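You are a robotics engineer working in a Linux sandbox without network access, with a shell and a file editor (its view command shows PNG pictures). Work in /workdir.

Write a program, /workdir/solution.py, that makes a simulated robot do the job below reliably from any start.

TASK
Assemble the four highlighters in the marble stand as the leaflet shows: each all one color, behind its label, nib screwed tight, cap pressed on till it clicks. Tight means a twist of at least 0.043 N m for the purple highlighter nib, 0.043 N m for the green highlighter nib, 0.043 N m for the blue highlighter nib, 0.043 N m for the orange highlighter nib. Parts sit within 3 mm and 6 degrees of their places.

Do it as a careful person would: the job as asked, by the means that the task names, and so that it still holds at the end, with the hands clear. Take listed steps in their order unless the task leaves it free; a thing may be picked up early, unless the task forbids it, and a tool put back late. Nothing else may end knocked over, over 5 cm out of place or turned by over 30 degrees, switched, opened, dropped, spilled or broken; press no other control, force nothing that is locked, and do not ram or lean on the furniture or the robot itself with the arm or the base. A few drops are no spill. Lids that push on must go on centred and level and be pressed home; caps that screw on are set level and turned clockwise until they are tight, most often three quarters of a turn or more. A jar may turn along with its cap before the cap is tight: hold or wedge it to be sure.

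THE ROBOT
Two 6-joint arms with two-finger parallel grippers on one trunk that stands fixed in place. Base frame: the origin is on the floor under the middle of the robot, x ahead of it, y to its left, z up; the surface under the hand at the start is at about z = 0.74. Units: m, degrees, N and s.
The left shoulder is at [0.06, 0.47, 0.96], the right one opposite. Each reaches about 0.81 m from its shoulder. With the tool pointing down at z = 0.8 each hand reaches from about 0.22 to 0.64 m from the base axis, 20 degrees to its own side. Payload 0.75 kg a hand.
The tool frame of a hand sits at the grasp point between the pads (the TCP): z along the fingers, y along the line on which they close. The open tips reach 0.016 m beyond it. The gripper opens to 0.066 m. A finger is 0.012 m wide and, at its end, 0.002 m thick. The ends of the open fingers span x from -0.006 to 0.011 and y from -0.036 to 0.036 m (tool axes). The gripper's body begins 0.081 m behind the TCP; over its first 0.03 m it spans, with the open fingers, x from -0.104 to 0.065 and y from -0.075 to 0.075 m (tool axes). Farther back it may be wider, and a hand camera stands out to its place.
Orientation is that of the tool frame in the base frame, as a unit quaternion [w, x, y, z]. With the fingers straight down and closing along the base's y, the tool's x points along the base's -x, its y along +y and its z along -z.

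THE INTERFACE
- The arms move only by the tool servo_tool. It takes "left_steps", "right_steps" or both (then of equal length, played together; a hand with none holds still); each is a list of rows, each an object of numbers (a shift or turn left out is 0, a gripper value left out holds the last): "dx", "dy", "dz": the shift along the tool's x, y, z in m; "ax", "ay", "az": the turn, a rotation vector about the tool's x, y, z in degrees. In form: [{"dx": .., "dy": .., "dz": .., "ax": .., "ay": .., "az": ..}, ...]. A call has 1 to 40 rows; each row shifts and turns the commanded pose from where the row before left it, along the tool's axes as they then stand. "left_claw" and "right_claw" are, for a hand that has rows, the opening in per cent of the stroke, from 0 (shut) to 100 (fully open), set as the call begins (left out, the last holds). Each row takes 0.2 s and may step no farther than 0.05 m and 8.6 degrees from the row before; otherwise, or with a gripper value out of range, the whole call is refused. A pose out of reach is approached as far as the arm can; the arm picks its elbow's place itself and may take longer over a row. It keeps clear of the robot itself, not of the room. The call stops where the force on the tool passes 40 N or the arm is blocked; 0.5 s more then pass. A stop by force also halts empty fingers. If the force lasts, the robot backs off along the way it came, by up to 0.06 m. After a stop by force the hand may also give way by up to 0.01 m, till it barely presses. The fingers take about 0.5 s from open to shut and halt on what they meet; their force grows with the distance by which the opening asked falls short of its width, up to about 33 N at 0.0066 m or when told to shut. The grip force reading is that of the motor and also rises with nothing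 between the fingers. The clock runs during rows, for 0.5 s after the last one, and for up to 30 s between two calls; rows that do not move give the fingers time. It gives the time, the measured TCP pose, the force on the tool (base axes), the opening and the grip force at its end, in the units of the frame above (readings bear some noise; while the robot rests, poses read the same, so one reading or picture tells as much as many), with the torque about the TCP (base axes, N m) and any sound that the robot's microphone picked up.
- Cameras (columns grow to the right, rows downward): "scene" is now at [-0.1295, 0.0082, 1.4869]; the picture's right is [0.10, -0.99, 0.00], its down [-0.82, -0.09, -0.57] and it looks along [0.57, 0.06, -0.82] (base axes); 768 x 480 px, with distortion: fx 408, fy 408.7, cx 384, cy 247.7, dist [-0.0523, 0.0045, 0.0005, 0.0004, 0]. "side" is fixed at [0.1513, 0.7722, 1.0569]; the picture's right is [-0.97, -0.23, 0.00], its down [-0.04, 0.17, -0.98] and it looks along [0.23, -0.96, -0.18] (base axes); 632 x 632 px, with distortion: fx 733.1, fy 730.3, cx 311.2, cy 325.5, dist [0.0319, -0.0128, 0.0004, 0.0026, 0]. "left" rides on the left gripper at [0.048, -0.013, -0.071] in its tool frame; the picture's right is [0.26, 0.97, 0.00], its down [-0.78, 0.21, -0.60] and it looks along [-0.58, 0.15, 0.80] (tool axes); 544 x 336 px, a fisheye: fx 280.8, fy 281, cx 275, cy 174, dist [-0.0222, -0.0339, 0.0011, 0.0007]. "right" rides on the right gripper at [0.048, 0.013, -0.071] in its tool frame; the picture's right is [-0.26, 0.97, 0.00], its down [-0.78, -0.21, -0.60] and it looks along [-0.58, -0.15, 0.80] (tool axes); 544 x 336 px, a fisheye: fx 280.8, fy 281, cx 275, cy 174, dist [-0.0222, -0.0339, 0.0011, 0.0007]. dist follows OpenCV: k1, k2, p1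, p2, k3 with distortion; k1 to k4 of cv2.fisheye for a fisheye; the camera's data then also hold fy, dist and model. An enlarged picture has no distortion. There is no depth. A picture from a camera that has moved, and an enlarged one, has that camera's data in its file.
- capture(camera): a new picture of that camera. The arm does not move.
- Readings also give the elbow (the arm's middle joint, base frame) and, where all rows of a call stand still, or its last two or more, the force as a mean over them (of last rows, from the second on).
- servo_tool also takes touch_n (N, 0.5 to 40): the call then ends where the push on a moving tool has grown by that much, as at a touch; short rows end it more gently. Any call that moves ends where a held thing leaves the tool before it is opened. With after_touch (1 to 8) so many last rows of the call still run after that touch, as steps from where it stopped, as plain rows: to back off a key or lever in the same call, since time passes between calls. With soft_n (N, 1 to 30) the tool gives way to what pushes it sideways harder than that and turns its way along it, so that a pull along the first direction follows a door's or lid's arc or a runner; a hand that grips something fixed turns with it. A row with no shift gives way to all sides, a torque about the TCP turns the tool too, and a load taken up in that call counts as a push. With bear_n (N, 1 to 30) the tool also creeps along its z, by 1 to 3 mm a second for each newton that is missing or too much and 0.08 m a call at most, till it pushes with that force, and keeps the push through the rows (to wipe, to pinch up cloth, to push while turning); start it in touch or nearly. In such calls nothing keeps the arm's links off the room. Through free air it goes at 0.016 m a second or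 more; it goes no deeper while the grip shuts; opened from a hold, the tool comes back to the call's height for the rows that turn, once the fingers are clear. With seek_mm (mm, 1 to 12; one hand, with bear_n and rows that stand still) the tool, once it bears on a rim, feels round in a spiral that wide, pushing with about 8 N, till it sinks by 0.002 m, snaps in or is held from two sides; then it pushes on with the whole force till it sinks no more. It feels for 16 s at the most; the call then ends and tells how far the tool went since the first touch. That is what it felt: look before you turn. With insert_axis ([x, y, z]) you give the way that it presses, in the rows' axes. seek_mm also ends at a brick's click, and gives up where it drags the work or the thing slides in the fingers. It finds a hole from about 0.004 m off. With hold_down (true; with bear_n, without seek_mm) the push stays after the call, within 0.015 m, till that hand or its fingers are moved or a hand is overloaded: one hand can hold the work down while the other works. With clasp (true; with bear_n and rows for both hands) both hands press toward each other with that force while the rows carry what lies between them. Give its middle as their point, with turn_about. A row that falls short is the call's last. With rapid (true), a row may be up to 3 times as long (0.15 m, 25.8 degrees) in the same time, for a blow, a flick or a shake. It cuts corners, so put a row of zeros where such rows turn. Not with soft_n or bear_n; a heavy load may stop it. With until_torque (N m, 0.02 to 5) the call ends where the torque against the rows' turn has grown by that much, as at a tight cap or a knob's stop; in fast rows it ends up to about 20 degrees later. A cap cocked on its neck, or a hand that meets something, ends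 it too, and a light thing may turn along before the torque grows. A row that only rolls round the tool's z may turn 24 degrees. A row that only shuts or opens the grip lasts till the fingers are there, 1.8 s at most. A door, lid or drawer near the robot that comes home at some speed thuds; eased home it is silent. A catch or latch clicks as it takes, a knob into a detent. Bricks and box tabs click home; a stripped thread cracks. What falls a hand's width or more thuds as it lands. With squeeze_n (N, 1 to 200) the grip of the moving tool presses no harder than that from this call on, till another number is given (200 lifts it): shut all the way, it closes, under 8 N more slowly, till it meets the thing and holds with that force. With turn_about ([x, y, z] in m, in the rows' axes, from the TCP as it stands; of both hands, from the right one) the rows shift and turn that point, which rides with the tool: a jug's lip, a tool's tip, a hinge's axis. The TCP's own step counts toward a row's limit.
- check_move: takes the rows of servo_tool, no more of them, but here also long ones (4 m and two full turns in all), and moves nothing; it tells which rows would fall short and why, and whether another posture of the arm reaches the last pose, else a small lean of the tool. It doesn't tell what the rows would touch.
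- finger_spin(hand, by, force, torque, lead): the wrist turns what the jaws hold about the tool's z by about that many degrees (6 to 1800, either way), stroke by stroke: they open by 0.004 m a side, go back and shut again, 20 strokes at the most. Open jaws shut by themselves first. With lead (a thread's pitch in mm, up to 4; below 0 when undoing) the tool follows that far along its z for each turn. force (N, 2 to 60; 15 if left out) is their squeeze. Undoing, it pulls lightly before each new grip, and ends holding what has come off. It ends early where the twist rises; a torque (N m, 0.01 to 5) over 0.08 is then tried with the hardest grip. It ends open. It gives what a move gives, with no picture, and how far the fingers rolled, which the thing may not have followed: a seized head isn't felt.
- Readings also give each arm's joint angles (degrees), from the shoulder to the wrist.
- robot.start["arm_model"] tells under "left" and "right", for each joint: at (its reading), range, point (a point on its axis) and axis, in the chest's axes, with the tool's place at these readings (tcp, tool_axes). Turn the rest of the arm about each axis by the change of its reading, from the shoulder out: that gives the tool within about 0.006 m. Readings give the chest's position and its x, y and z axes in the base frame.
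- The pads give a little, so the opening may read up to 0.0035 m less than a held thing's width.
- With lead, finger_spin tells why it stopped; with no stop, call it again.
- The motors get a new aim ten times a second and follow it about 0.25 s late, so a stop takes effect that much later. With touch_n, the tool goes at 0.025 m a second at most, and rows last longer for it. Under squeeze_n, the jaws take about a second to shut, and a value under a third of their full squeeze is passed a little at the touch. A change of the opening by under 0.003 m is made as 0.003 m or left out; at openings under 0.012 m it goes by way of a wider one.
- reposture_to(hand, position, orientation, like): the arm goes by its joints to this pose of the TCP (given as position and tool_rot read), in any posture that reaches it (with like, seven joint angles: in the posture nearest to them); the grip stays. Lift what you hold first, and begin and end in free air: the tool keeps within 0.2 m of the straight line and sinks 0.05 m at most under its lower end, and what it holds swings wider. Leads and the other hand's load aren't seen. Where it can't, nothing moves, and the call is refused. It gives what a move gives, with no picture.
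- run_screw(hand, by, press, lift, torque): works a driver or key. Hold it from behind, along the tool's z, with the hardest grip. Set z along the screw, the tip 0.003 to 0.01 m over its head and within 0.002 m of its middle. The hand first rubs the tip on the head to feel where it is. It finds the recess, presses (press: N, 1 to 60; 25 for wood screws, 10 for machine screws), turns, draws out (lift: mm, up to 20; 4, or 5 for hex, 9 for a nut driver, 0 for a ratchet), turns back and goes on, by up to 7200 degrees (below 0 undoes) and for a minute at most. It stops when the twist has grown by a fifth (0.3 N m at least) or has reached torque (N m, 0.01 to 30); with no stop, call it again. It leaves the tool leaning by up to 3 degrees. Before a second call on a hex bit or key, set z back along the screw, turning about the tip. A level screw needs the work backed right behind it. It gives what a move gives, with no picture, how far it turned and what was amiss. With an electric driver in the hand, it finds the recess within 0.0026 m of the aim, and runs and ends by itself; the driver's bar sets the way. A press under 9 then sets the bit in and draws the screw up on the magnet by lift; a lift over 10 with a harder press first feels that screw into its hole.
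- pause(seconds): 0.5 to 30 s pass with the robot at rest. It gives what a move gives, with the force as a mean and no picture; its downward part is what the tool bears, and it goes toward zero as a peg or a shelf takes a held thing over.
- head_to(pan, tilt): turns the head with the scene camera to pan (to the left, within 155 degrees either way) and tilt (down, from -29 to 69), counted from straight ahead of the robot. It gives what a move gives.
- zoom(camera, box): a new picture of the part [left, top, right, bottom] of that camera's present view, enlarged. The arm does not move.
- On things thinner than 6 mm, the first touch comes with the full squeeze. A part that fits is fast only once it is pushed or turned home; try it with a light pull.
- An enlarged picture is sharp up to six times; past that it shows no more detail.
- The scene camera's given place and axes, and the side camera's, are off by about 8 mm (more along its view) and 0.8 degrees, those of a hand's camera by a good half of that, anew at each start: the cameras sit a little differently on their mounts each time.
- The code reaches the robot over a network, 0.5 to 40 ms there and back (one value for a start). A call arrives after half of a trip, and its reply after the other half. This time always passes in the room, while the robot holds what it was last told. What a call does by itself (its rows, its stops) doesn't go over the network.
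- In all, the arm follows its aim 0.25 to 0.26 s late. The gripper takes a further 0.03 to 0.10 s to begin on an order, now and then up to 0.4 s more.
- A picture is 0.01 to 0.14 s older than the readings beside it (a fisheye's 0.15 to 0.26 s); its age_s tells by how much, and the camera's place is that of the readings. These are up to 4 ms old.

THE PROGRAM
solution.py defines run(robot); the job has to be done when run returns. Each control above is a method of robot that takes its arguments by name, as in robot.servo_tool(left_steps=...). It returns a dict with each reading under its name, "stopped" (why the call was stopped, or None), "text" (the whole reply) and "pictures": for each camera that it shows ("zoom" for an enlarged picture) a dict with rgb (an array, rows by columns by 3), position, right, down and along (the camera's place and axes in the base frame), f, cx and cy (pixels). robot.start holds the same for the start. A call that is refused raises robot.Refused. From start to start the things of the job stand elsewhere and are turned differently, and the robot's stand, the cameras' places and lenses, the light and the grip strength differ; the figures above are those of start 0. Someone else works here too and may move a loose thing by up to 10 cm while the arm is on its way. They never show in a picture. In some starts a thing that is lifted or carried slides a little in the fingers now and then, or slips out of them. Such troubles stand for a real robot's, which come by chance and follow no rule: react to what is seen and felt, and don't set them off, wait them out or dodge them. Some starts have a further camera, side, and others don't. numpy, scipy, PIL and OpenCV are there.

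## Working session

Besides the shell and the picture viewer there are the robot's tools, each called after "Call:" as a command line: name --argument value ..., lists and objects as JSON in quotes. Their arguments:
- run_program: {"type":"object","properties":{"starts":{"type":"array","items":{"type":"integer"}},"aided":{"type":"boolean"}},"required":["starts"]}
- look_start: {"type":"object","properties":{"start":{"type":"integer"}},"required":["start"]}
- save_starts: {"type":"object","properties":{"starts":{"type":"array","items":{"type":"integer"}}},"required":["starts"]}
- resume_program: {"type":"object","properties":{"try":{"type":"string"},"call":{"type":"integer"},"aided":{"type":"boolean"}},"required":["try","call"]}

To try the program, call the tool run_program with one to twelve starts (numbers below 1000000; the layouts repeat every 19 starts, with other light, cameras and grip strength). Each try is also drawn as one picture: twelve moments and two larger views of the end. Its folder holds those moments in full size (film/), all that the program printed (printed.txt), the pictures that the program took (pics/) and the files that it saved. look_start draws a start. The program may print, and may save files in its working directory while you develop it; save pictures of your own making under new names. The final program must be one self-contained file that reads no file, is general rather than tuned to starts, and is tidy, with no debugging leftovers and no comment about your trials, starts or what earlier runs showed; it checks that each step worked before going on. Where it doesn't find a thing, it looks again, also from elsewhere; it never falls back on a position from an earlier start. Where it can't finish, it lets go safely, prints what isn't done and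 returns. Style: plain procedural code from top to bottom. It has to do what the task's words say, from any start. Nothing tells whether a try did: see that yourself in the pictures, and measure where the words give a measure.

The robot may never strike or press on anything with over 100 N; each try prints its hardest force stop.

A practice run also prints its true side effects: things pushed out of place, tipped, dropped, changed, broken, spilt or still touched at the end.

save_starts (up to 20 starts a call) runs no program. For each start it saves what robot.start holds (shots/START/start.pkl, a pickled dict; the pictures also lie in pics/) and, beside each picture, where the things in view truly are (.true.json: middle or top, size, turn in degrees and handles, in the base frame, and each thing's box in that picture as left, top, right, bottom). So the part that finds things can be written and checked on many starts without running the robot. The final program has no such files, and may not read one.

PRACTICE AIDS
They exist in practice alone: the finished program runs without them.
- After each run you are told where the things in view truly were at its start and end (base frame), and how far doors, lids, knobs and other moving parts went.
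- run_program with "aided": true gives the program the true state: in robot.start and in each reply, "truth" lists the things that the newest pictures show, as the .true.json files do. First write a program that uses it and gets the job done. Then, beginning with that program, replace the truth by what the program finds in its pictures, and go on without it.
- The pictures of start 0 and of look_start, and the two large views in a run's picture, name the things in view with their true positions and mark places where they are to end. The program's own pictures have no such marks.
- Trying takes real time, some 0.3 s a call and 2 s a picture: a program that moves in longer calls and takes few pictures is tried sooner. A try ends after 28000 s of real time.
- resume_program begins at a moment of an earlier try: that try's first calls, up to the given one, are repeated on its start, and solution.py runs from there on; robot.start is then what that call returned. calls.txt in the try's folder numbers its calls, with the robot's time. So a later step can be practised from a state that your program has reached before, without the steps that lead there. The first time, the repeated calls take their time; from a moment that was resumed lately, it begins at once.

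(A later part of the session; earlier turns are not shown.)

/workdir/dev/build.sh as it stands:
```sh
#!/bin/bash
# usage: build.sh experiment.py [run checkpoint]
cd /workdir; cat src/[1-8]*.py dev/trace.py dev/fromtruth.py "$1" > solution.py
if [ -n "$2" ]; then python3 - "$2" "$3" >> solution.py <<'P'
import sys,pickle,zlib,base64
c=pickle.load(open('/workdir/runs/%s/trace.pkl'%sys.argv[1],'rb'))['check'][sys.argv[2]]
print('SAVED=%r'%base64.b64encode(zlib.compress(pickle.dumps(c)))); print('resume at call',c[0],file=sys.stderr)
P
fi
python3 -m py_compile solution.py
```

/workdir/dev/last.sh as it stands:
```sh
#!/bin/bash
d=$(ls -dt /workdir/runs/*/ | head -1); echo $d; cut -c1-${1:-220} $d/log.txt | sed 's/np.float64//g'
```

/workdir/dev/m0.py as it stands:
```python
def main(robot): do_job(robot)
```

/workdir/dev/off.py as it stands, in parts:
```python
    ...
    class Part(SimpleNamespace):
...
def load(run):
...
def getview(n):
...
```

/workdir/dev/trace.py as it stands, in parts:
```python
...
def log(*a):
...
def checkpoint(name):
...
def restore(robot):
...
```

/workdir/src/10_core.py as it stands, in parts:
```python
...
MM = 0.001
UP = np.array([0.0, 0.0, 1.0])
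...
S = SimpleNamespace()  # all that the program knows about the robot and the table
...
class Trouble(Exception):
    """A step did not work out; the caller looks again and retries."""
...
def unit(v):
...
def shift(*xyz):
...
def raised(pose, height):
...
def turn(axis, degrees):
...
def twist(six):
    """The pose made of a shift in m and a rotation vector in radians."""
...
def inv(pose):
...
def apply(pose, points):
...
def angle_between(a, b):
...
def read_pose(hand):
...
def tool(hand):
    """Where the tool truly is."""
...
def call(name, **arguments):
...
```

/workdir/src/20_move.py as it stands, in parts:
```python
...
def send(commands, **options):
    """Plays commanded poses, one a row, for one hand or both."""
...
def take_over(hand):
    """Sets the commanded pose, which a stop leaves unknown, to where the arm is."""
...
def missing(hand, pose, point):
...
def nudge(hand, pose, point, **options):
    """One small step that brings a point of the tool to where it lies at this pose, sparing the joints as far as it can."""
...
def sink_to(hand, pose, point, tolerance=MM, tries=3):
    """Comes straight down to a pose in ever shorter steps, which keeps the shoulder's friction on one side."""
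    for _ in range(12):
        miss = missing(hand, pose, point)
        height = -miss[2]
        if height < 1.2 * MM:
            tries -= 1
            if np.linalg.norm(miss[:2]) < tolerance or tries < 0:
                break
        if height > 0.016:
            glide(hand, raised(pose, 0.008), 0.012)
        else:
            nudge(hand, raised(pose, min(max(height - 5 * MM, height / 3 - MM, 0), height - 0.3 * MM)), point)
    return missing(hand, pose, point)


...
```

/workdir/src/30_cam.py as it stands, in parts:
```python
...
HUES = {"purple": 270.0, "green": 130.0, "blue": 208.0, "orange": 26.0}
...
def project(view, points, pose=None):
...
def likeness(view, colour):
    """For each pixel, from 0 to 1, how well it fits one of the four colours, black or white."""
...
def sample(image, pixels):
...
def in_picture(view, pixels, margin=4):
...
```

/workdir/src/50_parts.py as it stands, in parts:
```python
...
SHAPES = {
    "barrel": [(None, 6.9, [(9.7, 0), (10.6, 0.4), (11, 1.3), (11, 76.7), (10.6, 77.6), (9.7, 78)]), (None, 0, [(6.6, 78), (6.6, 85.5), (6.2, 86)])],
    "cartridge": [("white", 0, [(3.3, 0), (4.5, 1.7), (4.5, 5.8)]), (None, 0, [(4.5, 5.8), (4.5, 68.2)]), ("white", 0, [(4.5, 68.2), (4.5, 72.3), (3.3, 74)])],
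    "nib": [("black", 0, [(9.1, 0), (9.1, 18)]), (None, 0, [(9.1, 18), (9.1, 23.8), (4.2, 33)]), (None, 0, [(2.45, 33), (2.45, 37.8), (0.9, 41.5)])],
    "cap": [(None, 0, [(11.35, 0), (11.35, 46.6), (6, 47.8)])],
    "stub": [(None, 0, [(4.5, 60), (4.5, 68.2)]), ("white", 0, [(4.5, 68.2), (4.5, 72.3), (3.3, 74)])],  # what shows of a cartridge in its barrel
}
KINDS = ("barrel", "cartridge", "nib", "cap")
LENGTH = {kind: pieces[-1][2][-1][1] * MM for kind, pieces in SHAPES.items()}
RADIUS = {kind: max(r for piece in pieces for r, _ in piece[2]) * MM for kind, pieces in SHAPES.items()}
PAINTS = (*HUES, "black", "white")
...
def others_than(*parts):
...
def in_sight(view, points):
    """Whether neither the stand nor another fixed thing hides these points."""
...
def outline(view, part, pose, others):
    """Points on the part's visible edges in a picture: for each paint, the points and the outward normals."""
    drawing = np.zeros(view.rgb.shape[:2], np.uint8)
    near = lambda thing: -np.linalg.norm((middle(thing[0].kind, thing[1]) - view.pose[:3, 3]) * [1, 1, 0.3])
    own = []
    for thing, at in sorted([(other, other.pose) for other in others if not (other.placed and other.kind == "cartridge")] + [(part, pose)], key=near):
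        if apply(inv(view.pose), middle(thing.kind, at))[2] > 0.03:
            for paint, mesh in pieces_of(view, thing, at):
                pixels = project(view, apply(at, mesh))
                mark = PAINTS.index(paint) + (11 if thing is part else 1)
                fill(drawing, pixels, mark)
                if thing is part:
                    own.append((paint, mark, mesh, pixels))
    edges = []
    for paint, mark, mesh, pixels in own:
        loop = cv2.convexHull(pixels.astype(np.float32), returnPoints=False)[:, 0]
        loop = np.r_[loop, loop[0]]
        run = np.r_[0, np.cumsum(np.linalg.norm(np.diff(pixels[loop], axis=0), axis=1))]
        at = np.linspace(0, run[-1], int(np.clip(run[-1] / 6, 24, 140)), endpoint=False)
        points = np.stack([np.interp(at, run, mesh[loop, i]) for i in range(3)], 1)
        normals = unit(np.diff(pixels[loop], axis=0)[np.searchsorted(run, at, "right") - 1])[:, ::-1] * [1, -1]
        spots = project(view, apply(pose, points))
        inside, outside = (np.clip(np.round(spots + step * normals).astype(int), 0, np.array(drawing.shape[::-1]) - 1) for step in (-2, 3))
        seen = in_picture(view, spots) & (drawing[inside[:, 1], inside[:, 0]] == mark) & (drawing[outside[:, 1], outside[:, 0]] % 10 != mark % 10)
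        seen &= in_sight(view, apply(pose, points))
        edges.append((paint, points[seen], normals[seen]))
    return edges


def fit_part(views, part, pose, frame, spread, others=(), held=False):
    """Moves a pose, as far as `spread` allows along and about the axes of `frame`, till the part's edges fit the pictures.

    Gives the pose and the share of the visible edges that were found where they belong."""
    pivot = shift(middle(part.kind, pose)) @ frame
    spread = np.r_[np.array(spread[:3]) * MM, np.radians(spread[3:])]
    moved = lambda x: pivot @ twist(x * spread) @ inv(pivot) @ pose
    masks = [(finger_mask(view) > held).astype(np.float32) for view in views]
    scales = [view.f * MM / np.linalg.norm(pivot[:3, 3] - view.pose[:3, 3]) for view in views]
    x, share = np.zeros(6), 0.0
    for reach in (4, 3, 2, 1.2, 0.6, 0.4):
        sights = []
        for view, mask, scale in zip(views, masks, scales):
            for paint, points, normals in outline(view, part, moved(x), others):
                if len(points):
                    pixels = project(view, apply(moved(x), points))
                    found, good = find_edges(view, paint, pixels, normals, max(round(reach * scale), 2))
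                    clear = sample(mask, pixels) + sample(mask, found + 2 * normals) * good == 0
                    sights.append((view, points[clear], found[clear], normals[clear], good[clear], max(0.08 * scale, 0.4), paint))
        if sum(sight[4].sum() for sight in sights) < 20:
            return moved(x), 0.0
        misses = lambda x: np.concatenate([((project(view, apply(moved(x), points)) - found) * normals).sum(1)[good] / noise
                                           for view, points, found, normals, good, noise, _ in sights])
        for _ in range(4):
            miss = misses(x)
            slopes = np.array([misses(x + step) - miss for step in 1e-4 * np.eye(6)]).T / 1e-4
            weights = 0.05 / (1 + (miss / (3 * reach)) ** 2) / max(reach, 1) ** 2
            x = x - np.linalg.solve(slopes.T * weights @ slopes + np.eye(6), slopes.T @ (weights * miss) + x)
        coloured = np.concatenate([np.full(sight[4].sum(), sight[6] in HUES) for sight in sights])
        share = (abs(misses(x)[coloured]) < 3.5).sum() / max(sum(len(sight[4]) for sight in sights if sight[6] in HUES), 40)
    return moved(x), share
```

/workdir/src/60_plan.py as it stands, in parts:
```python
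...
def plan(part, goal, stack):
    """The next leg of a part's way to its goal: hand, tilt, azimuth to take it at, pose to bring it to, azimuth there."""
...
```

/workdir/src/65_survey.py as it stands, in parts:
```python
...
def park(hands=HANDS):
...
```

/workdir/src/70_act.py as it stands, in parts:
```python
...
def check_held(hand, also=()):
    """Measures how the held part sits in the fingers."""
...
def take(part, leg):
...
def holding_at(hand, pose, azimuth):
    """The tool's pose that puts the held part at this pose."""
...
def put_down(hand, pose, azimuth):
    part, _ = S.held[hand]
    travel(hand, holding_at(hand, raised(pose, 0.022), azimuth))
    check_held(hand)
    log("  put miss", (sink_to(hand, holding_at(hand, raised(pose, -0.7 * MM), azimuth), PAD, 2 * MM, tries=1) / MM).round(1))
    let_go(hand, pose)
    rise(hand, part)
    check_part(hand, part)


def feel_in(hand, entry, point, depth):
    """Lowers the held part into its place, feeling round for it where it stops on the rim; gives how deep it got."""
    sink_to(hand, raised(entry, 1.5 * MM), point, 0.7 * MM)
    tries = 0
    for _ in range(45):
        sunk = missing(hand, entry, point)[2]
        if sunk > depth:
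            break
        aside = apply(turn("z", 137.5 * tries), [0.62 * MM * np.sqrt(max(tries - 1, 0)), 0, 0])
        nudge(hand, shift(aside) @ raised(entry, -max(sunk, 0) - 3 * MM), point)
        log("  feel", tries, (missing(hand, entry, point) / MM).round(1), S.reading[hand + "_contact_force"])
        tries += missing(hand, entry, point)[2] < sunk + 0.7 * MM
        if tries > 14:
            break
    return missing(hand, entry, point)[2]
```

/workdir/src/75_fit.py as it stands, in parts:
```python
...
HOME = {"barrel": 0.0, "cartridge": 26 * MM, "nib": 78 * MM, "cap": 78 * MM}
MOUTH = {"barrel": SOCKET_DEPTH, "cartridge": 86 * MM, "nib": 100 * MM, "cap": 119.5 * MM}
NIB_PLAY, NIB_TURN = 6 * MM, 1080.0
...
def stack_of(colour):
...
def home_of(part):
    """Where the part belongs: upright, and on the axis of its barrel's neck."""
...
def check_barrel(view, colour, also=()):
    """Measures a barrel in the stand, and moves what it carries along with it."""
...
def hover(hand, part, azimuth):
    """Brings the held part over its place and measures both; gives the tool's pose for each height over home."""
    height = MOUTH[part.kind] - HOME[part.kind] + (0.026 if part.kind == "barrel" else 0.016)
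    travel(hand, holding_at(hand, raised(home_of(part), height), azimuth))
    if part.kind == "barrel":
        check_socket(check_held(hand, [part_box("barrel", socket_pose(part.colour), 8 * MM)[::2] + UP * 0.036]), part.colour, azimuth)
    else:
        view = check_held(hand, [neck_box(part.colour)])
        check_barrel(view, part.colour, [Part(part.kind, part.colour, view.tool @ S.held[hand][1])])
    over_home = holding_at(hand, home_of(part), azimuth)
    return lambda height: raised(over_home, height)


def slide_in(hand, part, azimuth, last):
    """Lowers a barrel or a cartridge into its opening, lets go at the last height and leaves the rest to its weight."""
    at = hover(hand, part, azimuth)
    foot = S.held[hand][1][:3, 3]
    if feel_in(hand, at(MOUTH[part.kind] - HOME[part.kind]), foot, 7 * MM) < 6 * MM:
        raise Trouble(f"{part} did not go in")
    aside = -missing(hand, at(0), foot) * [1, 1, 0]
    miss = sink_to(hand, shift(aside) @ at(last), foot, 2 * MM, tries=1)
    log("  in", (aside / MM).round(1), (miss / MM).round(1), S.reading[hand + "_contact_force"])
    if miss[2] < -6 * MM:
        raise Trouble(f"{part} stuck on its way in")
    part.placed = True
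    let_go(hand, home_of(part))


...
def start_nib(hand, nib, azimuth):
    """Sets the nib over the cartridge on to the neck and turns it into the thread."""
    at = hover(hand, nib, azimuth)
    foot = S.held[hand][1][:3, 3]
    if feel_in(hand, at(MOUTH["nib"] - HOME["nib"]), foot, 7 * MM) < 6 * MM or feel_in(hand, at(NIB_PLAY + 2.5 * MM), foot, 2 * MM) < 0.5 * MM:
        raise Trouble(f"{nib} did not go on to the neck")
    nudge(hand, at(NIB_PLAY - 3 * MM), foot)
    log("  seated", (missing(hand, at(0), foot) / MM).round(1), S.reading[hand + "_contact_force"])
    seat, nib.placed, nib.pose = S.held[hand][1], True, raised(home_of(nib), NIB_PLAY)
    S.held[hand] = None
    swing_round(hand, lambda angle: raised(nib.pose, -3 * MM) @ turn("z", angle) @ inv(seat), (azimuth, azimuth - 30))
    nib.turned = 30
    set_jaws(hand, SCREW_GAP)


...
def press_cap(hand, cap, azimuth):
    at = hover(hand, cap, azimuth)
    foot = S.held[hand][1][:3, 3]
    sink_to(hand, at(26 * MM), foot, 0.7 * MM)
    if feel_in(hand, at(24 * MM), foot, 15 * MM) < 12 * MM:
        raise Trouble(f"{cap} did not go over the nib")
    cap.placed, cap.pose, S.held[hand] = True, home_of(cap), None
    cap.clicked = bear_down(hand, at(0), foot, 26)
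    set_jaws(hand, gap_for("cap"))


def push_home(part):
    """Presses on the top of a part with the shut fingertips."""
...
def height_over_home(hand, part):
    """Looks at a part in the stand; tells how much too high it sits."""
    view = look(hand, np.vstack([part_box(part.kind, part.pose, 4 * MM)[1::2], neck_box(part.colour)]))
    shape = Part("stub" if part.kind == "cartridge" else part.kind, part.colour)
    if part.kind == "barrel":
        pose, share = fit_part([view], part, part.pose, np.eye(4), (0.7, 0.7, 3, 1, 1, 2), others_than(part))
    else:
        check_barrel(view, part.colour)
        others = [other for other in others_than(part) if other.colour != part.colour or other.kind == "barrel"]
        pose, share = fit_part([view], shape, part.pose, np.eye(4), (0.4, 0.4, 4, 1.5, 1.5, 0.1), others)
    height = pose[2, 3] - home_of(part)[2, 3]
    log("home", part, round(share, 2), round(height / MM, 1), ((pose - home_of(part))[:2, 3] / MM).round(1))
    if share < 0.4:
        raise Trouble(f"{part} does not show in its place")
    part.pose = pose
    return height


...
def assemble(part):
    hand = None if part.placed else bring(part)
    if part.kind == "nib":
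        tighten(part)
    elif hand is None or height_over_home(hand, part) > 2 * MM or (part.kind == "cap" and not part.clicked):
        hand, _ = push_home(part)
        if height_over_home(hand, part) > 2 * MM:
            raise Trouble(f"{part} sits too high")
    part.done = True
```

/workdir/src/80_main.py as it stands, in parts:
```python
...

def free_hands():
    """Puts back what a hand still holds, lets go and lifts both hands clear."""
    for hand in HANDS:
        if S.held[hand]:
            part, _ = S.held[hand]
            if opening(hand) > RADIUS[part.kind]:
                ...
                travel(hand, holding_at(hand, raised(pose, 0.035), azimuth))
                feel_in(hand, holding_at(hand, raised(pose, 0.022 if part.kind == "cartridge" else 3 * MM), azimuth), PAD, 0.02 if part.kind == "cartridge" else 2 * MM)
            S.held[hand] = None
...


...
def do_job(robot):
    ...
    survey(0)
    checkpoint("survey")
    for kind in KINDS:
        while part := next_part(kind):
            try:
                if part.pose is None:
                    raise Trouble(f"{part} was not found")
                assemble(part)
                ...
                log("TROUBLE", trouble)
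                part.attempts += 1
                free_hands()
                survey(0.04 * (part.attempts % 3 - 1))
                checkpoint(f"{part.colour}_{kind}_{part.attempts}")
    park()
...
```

View /workdir/view/a.png

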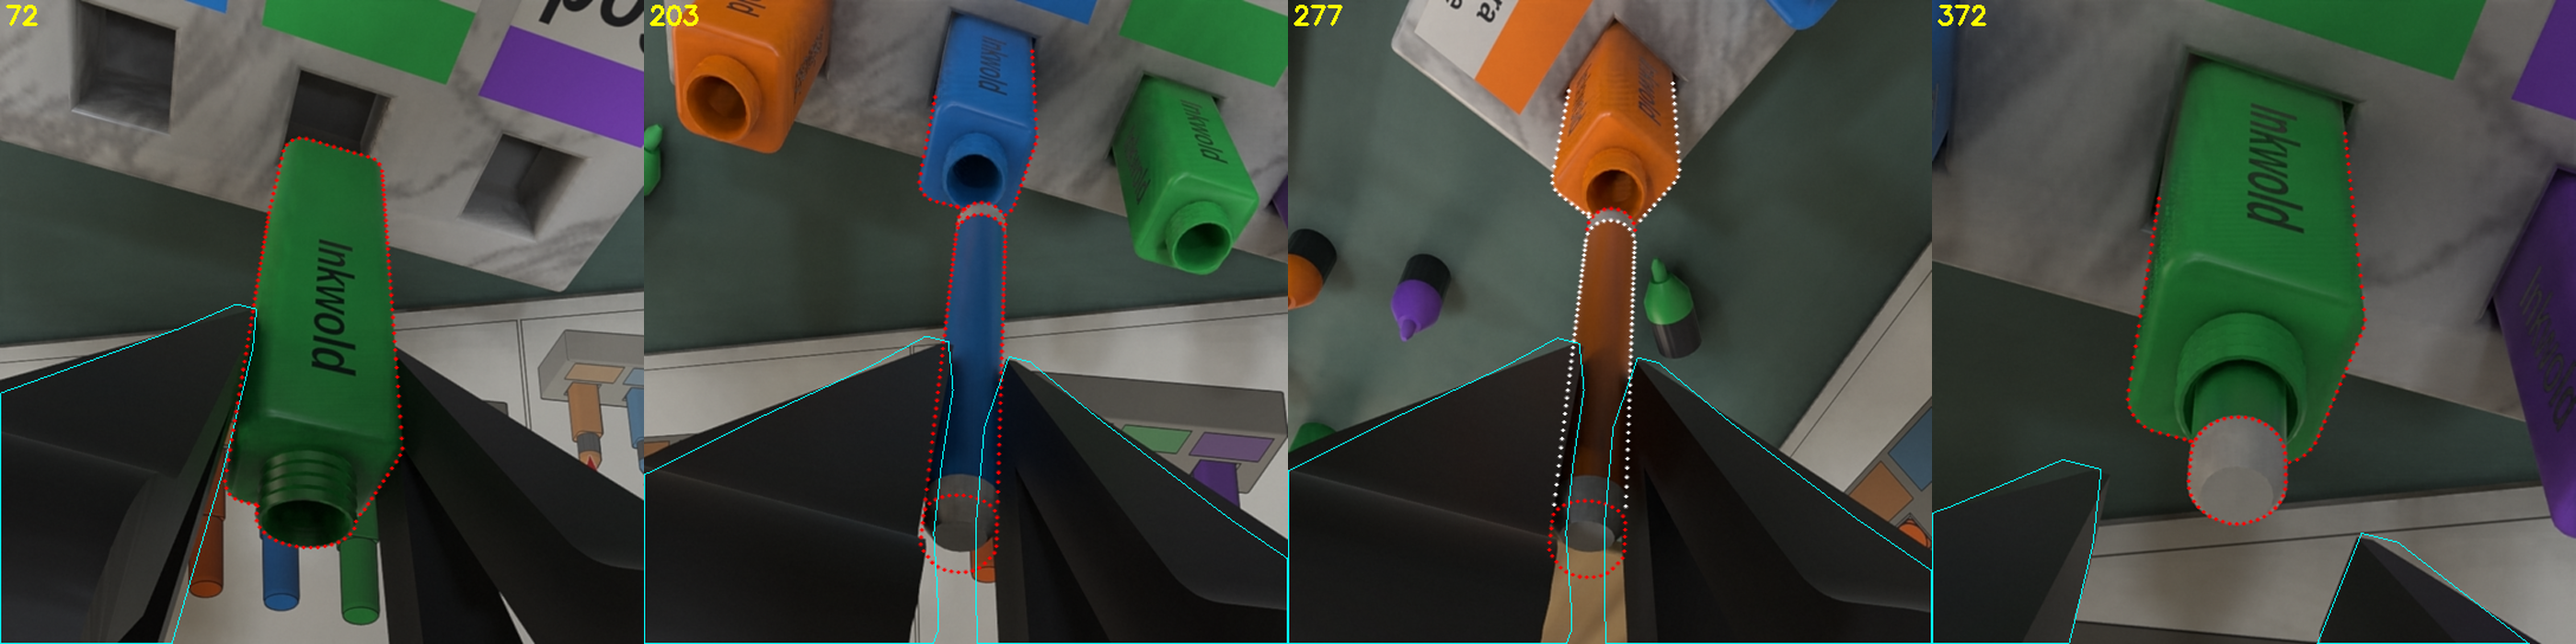

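```bash
cd /workdir; python3 - <<'E'
p='src/50_parts.py'; s=open(p).read()
s=s.replace('''        seen = in_picture(view, spots) & (drawing[inside[:, 1], inside[:, 0]] == mark) & (drawing[outside[:, 1], outside[:, 0]] % 10 != mark % 10)
        seen &= in_sight(view, apply(pose, points))
        edges.append((paint, points[seen], normals[seen]))
''','''        beside = drawing[outside[:, 1], outside[:, 0]] % 10
        seen = in_picture(view, spots) & (drawing[inside[:, 1], inside[:, 0]] == mark) & (beside != mark % 10) & in_sight(view, apply(pose, points))
        on_colour = beside == PAINTS.index(part.colour) + 1  # there the colour's end is the clearer edge
        edges += [(paint, points[seen & ~on_colour], normals[seen & ~on_colour]), (part.colour, points[seen & on_colour], -normals[seen & on_colour])]
''')
s=s.replace("moved = lambda x: pivot @ twist(x * spread) @ inv(pivot) @ pose","moved = lambda x: pivot @ twist(x[:6] * spread) @ inv(pivot) @ pose")
s=s.replace("x, share = np.zeros(6), 0.0","x, share = np.zeros(7), 0.0  # the seventh is how much wider than it is the colour shows")
s=s.replace("max(0.08 * scale, 0.4), paint))","max(0.08 * scale, 0.4), paint in HUES))")
s=s.replace('''.sum(1)[good] / noise
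                                           for view, points, found, normals, good, noise, _ in sights])''','''.sum(1)[good] / noise + 2 * x[6] * coloured
                                           for view, points, found, normals, good, noise, coloured in sights])''')
s=s.replace("1e-4 * np.eye(6)]).T / 1e-4","1e-4 * np.eye(7)]).T / 1e-4").replace("weights @ slopes + np.eye(6)","weights @ slopes + np.eye(7)")
s=s.replace("np.full(sight[4].sum(), sight[6] in HUES)","np.full(sight[4].sum(), sight[6])").replace("if sight[6] in HUES), 40)","if sight[6]), 30)")
s=s.replace("    return moved(x), share\n","    S.dbg = x[6]\n    return moved(x), share\n")
open(p,'w').write(s)
E
cat > dev/r2.py <<'E'
exec(open('/workdir/dev/off.py').read())
for run in sys.argv[2:]:
    load(run); k=0
    for f in TR['fits']:
        if len(f['n'])==1 and f['kind']+('H' if f['held'] else '')==sys.argv[1]:
            v=getview(f['n'][0]); p=Part(f['kind'],f['colour'])
            P,s=fit_part([v],p,f['start'],f['frame'],f['spread'],[Part(**d) for d in f['others']],f['held'])
            d=lambda P:(apply(inv(f['frame']),apply(P,[0,0,0])-f['start'][:3,3]+f['frame'][:3,3])/MM).round(1) if 0 else ((P-f['start'])[:3,3]@(v.tool[:3,:3] if f['held'] else np.eye(3))/MM).round(1)
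            print(run[-2:],f['n'][0],f['colour'],'old',d(f['pose']),round(f['share'],2),'new',d(P),round(s,2),round(S.dbg*.16,2),angle_between(P[:3,2],f['start'][:3,2]).round(1)); k+=1
            if k>=int(os.environ.get('K',4)): break
E
python3 dev/r2.py cartridgeH 025_start2{0,4,5,6};  python3 dev/r2.py stub 025_start2{0,4,6}; python3 dev/r2.py barrelH 025_start2{0,4}
```

```text
20 203 blue old [ 1.4  0.  -2.9] 0.9 new [0.6 0.4 0.2] 0.94 0.07 1.1
20 277 orange old [ 0.9  0.2 -3.3] 0.88 new [-0.1  0.6  0.2] 0.9 0.09 1.8
20 357 green old [-0.3 -0.3 -0.2] 0.95 new [-0.2 -0.3 -0.4] 0.95 -0.0 1.1
20 399 purple old [-0.3 -0.2 -0.4] 0.68 new [-0.4 -0.3 -0.6] 0.75 -0.0 1.2
24 197 orange old [ 2.5  0.3 -2.5] 0.82 new [1.9 0.1 0.8] 0.83 0.08 1.4
24 234 blue old [ 0.1 -0.3 -1.9] 0.74 new [-0.3 -0.2  0.4] 0.7 0.01 2.0
24 309 green old [0.  0.5 0.9] 0.59 new [-0.3  0.2  0.2] 0.6 -0.03 1.4
24 348 purple old [ 0.7 -0.2 -3.6] 0.87 new [-0.  -0.1 -1.2] 0.91 0.05 1.3
25 173 blue old [-0.1 -0.1 -0.8] 0.83 new [-0.1 -0.1 -1. ] 0.84 0.02 1.0
25 213 green old [ 0.5 -0.1 -1.5] 0.76 new [-0.1  0.   0. ] 0.82 0.01 0.4
25 251 purple old [ 0.2 -0.6 -4.8] 0.82 new [-0.8 -0.1 -0.6] 0.8 0.07 1.6
25 333 orange old [ 0.6 -0.3 -1.7] 0.84 new [ 0.5 -0.2 -0.9] 0.88 0.05 1.1
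26 167 green old [ 0.6  0.1 -2.2] 0.8 new [-1.2  0.3  1.8] 0.72 -0.04 1.0
26 208 orange old [ 1.6 -0.2 -2.9] 0.94 new [0.7 0.1 0.3] 0.88 0.1 0.8
26 251 purple old [0.1 0.  1. ] 0.71 new [ 0.2 -0.1  0.2] 0.69 -0.02 1.0
26 289 blue old [-1.1 -0.1 -0.1] 0.83 new [-1.2  0.  -0.1] 0.76 0.05 1.7
20 372 green old [ 1.1 -0.1  1.8] 0.0 new [ 0.9 -0.   1.6] 0.53 -0.14 1.6
20 412 purple old [ 0.4 -0.6  0.8] 0.0 new [ 0.5 -0.8  1.1] 0.47 -0.14 1.7
20 567 purple old [ 1.1 -0.6  3.5] 0.0 new [ 0.7 -0.4  2.4] 0.97 -0.14 1.6
20 594 green old [ 1.1 -0.4  3.3] 0.0 new [ 0.7 -0.2  2.2] 1.0 -0.14 1.5
24 207 orange old [0.6 0.3 0.4] 0.15 new [0.6 0.3 0.4] 0.5 -0.07 1.2
24 321 green old [ 0.3 -0.1 -0.2] 0.0 new [ 0.4 -0.2  0.1] 0.37 -0.07 0.8
24 492 green old [ 0.2 -0.1  0.1] 0.0 new [ 0.3 -0.1  0.3] 0.3 -0.06 0.6
24 521 orange old [0. 0. 0.] 0.0 new [0. 0. 0.] 0.0 -0.06 0.0
26 182 green old [ 0.1 -0.1  0.4] 0.0 new [ 0.1 -0.1  0.3] 0.0 -0.06 0.3
26 224 orange old [ 0.5 -0.2  0.5] 0.0 new [ 0.7 -0.3  1. ] 0.5 -0.14 1.5
26 262 purple old [-0.3 -0.6  0.3] 0.0 new [-0.2 -0.7  0.5] 0.27 -0.1 1.4
26 301 blue old [ 0.8 -0.2  1.8] 0.0 new [ 0.7 -0.2  1.8] 0.53 -0.13 1.4
20 72 green old [ 0.  -0.1  0.6] 0.83 new [ 0.1 -0.1  0.6] 0.83 -0.01 0.4
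20 114 orange old [ 0.4 -0.   1. ] 0.98 new [ 0.5 -0.1  0.8] 0.98 -0.04 0.4
20 135 blue old [-0.   0.4  0.1] 0.94 new [-0.1  0.5  0.2] 0.95 0.01 0.5
20 167 purple old [-1.2 -0.2  1.3] 0.82 new [-1.1 -0.2  1.1] 0.82 -0.03 0.7
24 77 blue old [ 1.1  0.7 -0.5] 0.9 new [ 1.1  0.7 -0.7] 0.91 -0.06 0.2
24 106 orange old [-0.2  0.8 -0.6] 0.93 new [-0.2  0.8 -0.5] 0.94 0.01 0.3
24 132 orange old [3.6 0.5 2.8] 0.96 new [3.6 0.5 2.7] 0.97 -0.02 0.2
24 154 purple old [0.3 0.5 0.7] 0.88 new [0.3 0.4 0.5] 0.88 -0.04 0.4
```

```bash
cd /workdir; cat > dev/e10.py <<'E'
def wiggle(hand,entry,foot):
    c0=S.command[hand]; t=S.reading['clock']
    for k in range(5):
        r=(1.5+.9*k)*MM
        send({hand:[shift(r*np.cos(a),r*np.sin(a),-2*MM)@c0 for a in np.radians(np.arange(0,361,45))]})
        if missing(hand,entry,foot)[2]>4.5*MM: break
    return k,round(S.reading['clock']-t,1)
def seek(hand,entry,foot):
    t=S.reading['clock']
    r=call('servo_tool',**{hand+'_steps':[{'dz':0}]*3},bear_n=3,seek_mm=4,insert_axis=(-read_pose(hand)[2,:3]).tolist())
    f=S.reading[hand+'_contact_force']; m=(missing(hand,entry,foot)/MM).round(1)
    take_over(hand)
    return f,m,round(S.reading['clock']-t,1)
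def main(robot):
    restore(robot)
    kind='barrel' if not S.parts['barrel','green'].done else 'cartridge'
    part=S.parts[kind,'green']; leg=plan(part,home_of(part),stack_of('green')); hand=leg.hand
    take(part,leg)
    for i in range(12):
        at=hover(hand,part,leg.put); foot=S.held[hand][1][:3,3]
        entry=at(MOUTH[kind]-HOME[kind]); off=apply(turn('z',60*(i//2)),[2.2*MM,0,0])
        sink_to(hand,shift(off)@raised(entry,2.5*MM),foot,.7*MM)
        for _ in range(2): send({hand:[raised(S.command[hand],-3.5*MM)]*2})
        m0=(missing(hand,entry,foot)/MM).round(1); f0=S.reading[hand+'_contact_force']
        r=(wiggle,seek)[i%2](hand,entry,foot)
        log('RESULT',('wiggle','seek')[i%2],m0,f0,'->',(missing(hand,entry,foot)/MM).round(1),S.reading[hand+'_contact_force'],r)
    park([hand])
E
dev/build.sh dev/e10.py 025_start20 survey
```

```text
resume at call 61
```

Call:
resume_program --try "025_start20" --call 61

```text
start 20: the program ran to its end; ended at 341 s after 139 calls; force stops 0; side effects: none; picture: runs/026_start20/film.png
truly, at the start (base frame, m): marble desk stand middle [0.437, 0.107, 0.758], turned -111.0 degrees; purple highlighter barrel middle [0.331, 0.223, 0.783], turned -101.0 degrees; purple ink cartridge middle [0.311, 0.061, 0.782], turned -99.0 degrees; green highlighter barrel middle [0.407, 0.321, 0.783], turned 90.0 degrees; green ink cartridge middle [0.298, -0.022, 0.782], turned -99.0 degrees; blue highlighter barrel middle [0.583, 0.34, 0.783], turned -178.0 degrees; blue ink cartridge middle [0.318, 0.102, 0.782], turned -99.0 degrees; orange highlighter barrel middle [0.302, 0.305, 0.783], turned 62.0 degrees; orange ink cartridge middle [0.305, 0.019, 0.782], turned -99.0 degrees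; purple highlighter nib middle [0.374, -0.071, 0.761], turned -100.0 degrees; purple barrel cap middle [0.473, -0.145, 0.764], turned -97.0 degrees; green highlighter nib middle [0.468, -0.046, 0.749], turned 126.0 degrees; green barrel cap middle [0.328, -0.19, 0.764], turned -75.0 degrees; blue highlighter nib middle [0.464, -0.095, 0.761], turned -103.0 degrees; blue barrel cap middle [0.3, -0.139, 0.764], turned -114.0 degrees; orange highlighter nib middle [0.328, -0.075, 0.761], turned -73.0 degrees
truly, at the end (base frame, m): marble desk stand middle [0.436, 0.107, 0.758], turned -110.0 degrees; purple highlighter barrel middle [0.331, 0.223, 0.783], turned -101.0 degrees; purple ink cartridge middle [0.311, 0.061, 0.782], turned -99.0 degrees; green highlighter barrel middle [0.459, 0.126, 0.791], turned 160.0 degrees; green ink cartridge middle [0.298, -0.022, 0.782], turned -99.0 degrees; blue highlighter barrel middle [0.583, 0.34, 0.783], turned -178.0 degrees; blue ink cartridge middle [0.318, 0.102, 0.782], turned -99.0 degrees; orange highlighter barrel middle [0.302, 0.305, 0.783], turned 62.0 degrees; orange ink cartridge middle [0.305, 0.019, 0.782], turned -99.0 degrees; purple highlighter nib middle [0.374, -0.071, 0.761], turned -100.0 degrees; purple barrel cap middle [0.473, -0.145, 0.764], turned -97.0 degrees; green highlighter nib middle [0.468, -0.046, 0.749], turned 126.0 degrees; green barrel cap middle [0.328, -0.19, 0.764], turned -75.0 degrees; blue highlighter nib middle [0.464, -0.095, 0.761], turned -103.0 degrees; blue barrel cap middle [0.3, -0.139, 0.764], turned -114.0 degrees; orange highlighter nib middle [0.328, -0.075, 0.761], turned -73.0 degrees
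```

```bash
cd /workdir; dev/last.sh 330 | grep -v socket
```

```text
/workdir/runs/026_start20/
[63 121s] check barrel green 0.99 [ 0.4  0.4 -0.2] 0.1
[68 125s]   take miss [-1.  -0.6 -0.4]
[69 126s]   gripped 0.021 28.1 [ 0.8  0.5 -0.3]
[72 132s] held barrel 0.89 [0.8 0.2 9.6] [ 0.3 -0.2 -0.1] width 0.021
[84 150s] RESULT wiggle [-2.7  0.2  0.2] [5.5, -5.8, 3.7] -> [-7.4  2.1 -5.5] [-5.2, 3.8, 1.0] (4, 11.7)
[86 152s] held barrel 0.88 [0.6 0.3 9.8] [0.  0.1 0. ] width 0.021
[93 174s] RESULT seek [-4.7  2.9  0.3] [-2.5, 3.4, 3.8] -> [-9.5 -0.1  1.3] [-3.3, 3.2, -0.6] ([-1.7, -1.9, 9.4], array([-9.6, -0. ,  1.5]), 17.7)
[95 177s] held barrel 0.87 [0.6 0.3 8.4] [ -0.3 -10.2   0.1] width 0.021
[106 194s] RESULT wiggle [-1.5 -2.2  0.9] [4.9, -4.5, 0.2] -> [-6.8 -0.8 -6.2] [-7.4, 6.3, 0.0] (4, 11.6)
[108 197s] held barrel 0.93 [0.6 0.3 8.3] [ 0.  -0.1  0. ] width 0.021
[114 207s] TEXT servo_tool stopped in row 3 (left hand): it sank and bears again, or is held from two sides; the commanded pose is now the measured one []
[115 208s] RESULT seek [-0.6 -1.5  1.9] [-0.5, -1.0, 9.0] -> [ 0.9 -0.6 28.1] [-4.5, 3.8, 0.2] ([-3.2, 2.0, 2.9], array([ 0.6, -0.5, 28.2]), 6.8)
[117 211s] held barrel 0.91 [0.7 0.3 8.2] [ 0.1 -1.   0. ] width 0.021
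[122 217s] RESULT wiggle [ 1.6 -2.2  1.6] [1.5, -1.2, 2.8] -> [ 1.2 -1.5  5.7] [-4.1, 2.5, 1.3] (0, 2.3)
[124 220s] held barrel 0.92 [0.7 0.3 8.1] [ 0.2 -0.8 -0. ] width 0.021
[130 232s] TEXT servo_tool stopped in row 3 (left hand): it sank and bears again, or is held from two sides; the commanded pose is now the measured one []
[131 233s] RESULT seek [-1.2 -0.6  0.9] [-3.1, 1.6, 6.6] -> [ 0.6 -0.5 28. ] [-2.4, 1.5, -0.3] ([-2.6, 1.6, 1.2], array([ 0.7, -0.5, 28.1]), 8.8)
[133 236s] held barrel 0.94 [0.8 0.3 8. ] [-0. -1. -0.] width 0.021
[142 245s] RESULT wiggle [ 0.7 -0.6  7.3] [-5.2, 4.5, 2.1] -> [ 0.8 -0.4 10.8] [-8.3, 7.9, 1.1] (0, 2.3)
[144 248s] held barrel 0.93 [0.8 0.3 8. ] [-0.  -0.1  0. ] width 0.021
[150 262s] TEXT servo_tool stopped in row 3 (left hand): it sank and bears again, or is held from two sides; the commanded pose is now the measured one []
[151 262s] RESULT seek [-0.8  2.7  0.5] [-2.0, 1.6, 8.0] -> [ 0.3 -0.8 27.9] [-3.3, 2.5, -0.7] ([-2.3, 3.0, 1.3], array([ 0.3, -0.8, 27.9]), 10.6)
[153 265s] held barrel 0.95 [0.9 0.3 7.9] [-0.  -0.7 -0. ] width 0.021
[166 284s] RESULT wiggle [0.9 2.8 0.1] [5.9, -5.5, 5.9] -> [-4.5  6.  -5.8] [-7.3, 6.4, -0.2] (4, 11.6)
[168 286s] held barrel 0.96 [0.8 0.3 7.9] [-0.  0. -0.] width 0.021
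[174 299s] TEXT servo_tool stopped in row 3 (left hand): it sank and bears again, or is held from two sides; the commanded pose is now the measured one []
[175 300s] RESULT seek [-0.3  1.9  0.7] [-6.8, 5.5, 6.0] -> [ 1.1 -0.4 17.9] [-5.9, 4.9, -1.3] ([-0.4, 0.7, -0.4], array([ 1. , -0.2, 18. ]), 9.4)
[177 303s] held barrel 0.97 [0.9 0.3 7.8] [ 0.  -0.9  0. ] width 0.021
[187 319s] RESULT wiggle [-1.4  2.3  0.3] [1.7, -1.2, 13.4] -> [-4.5  4.4  0.2] [-6.2, 5.4, 11.0] (4, 11.6)
[189 322s] held barrel 0.96 [0.9 0.3 7.8] [-0.1 -0.3 -0. ] width 0.021
[198 336s] TEXT servo_tool stopped in row 3 (left hand): it sank and bears again, or is held from two sides; the commanded pose is now the measured one []
[199 336s] RESULT seek [-2.9  3.2  0.7] [-5.5, 5.6, 14.4] -> [-3.4  2.  27.5] [-1.7, 1.5, 0.8] ([-2.6, 1.4, 3.4], array([-3.5,  2. , 27.6]), 7.8)
[200 341s] real time 312
```

```bash
cd /workdir; python3 - <<'E'
p='src/70_act.py'; s=open(p).read()
a=s.index('def feel_in')
s=s[:a]+'''def seek(hand):
    """Has the robot feel round for the opening under the held part; tells whether it was found."""
    reply = call("servo_tool", **{hand + "_steps": [{"dz": 0}] * 3}, bear_n=3, seek_mm=4, insert_axis=(-read_pose(hand)[2, :3]).tolist())
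    take_over(hand)
    return "sank" in reply["text"]


def feel_in(hand, entry, point, depth):
    """Lowers the held part by this depth into its place, feeling round where it stops on the rim; tells whether it got in."""
    sunk, stalls = sink_to(hand, raised(entry, 1.5 * MM), point, 0.7 * MM)[2] - 1.5 * MM, 0
    while sunk < depth and stalls < 2:
        nudge(hand, raised(entry, -sunk - 3 * MM), point)
        before, sunk = sunk, missing(hand, entry, point)[2]
        stalls = stalls + 1 if sunk < before + 0.6 * MM else 0
        log("  feel", (missing(hand, entry, point) / MM).round(1), S.reading[hand + "_contact_force"])
    return sunk >= depth or seek(hand)
'''
open(p,'w').write(s)
p='src/20_move.py'; s=open(p).read()
s=s.replace('''    for _ in range(12):
        miss = missing(hand, pose, point)
        height = -miss[2]
        if height < 1.2 * MM:
''','''    height = np.inf
    for _ in range(12):
        miss = missing(hand, pose, point)
        before, height = height, -miss[2]
        if height < 1.2 * MM or height > before - 0.3 * MM:
''')
s=s.replace("if np.linalg.norm(miss[:2]) < tolerance or tries < 0:","if height < 1.2 * MM and np.linalg.norm(miss[:2]) < tolerance or tries < 0:")
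open(p,'w').write(s)
p='src/50_parts.py'; s=open(p).read()
import re
s=re.sub(r'    "stub".*\n','',s).replace('KINDS = ("barrel", "cartridge", "nib", "cap")','KINDS = tuple(SHAPES)').replace("    S.dbg = x[6]\n","")
open(p,'w').write(s)
p='src/75_fit.py'; s=open(p).read()
s=s.replace("if feel_in(hand, at(MOUTH[part.kind] - HOME[part.kind]), foot, 7 * MM) < 6 * MM:","entry = at(MOUTH[part.kind] - HOME[part.kind])\n    if not feel_in(hand, entry, foot, 7 * MM) or missing(hand, entry, foot)[2] < 5 * MM:")
a=s.index('    if feel_in(hand, at(MOUTH["nib"]'); b=s.index('    log("  seated"')
s=s[:a]+'''    if not feel_in(hand, at(MOUTH["nib"] - HOME["nib"]), foot, 25 * MM) or missing(hand, at(NIB_PLAY), foot)[2] < -2.5 * MM:
        raise Trouble(f"{nib} did not go on to the neck")
'''+s[b:]
s=s.replace('''    sink_to(hand, at(26 * MM), foot, 0.7 * MM)
    if feel_in(hand, at(24 * MM), foot, 15 * MM) < 12 * MM:''','''    if not feel_in(hand, at(26 * MM), foot, 17 * MM) or missing(hand, at(12 * MM), foot)[2] < 0:''')
a=s.index('    shape = Part("stub"'); b=s.index('    height = pose[2, 3]')
s=s[:a]+'''    if part.kind == "barrel":
        pose, share = fit_part([view], part, part.pose, np.eye(4), (0.7, 0.7, 3, 1, 1, 2), others_than(part))
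    elif part.kind == "nib" or part.kind == "cap":
        check_barrel(view, part.colour)
        others = [other for other in others_than(part) if other.colour != part.colour or other.kind == "barrel"]
        pose, share = fit_part([view], part, part.pose, np.eye(4), (0.4, 0.4, 4, 1.5, 1.5, 0.1), others)
    else:  # only its white end tells a cartridge from the barrel behind it
        check_barrel(view, part.colour)
        flank = apply(part.pose, 71 * MM * UP) + RADIUS["cartridge"] * unit((view.pose[:3, 3] - part.pose[:3, 3]) * [1, 1, 0])
        heights = np.arange(-8, 40) * MM
        white = sample(likeness(view, part.colour), project(view, flank + heights[:, None] * UP)) < 0.3
        white = white[:-3] & white[1:-2] & white[2:-1] & white[3:]
        pose, share = raised(part.pose, max(heights[white.argmax()] + MM, 0)), white.any()
'''+s[b:]
s=s.replace('round(share, 2), round(height','round(float(share), 2), round(height')
s=s.replace('''    elif hand is None or height_over_home(hand, part) > 2 * MM or (part.kind == "cap" and not part.clicked):
        hand, _ = push_home(part)
        if height_over_home(hand, part) > 2 * MM:''','''    elif hand is None or height_over_home(hand, part) > 2.5 * MM or (part.kind == "cap" and not part.clicked):
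        hand, _ = push_home(part)
        if height_over_home(hand, part) > 2.5 * MM:''')
open(p,'w').write(s)
p='src/80_main.py'; s=open(p).read()
a=s.index('                feel_in(hand, holding_at'); b=s.index('            S.held[hand] = None')
s=s[:a]+'''                check_held(hand)
                feel_in(hand, holding_at(hand, raised(pose, 0.024), azimuth), S.held[hand][1][:3, 3], 0.021)
'''+s[b:]
open(p,'w').write(s)
E
cat > dev/m1.py <<'E'
def main(robot):
    restore(robot); assemble_all()
E
python3 - <<'E'
p='/workdir/src/80_main.py'; s=open(p).read()
s=s.replace('''    checkpoint("survey")
''','''    checkpoint("survey")
    assemble_all()


def assemble_all():
''')
s=s.replace('''                part.attempts += 1
''','''                part.attempts += 1
                if sum(p.attempts for p in S.parts.values()) > MAXT: return
''').replace("def free_hands","MAXT = 3\n\n\ndef free_hands")
open(p,'w').write(s)
E
dev/build.sh dev/m0.py
```

```text
(no output)
```

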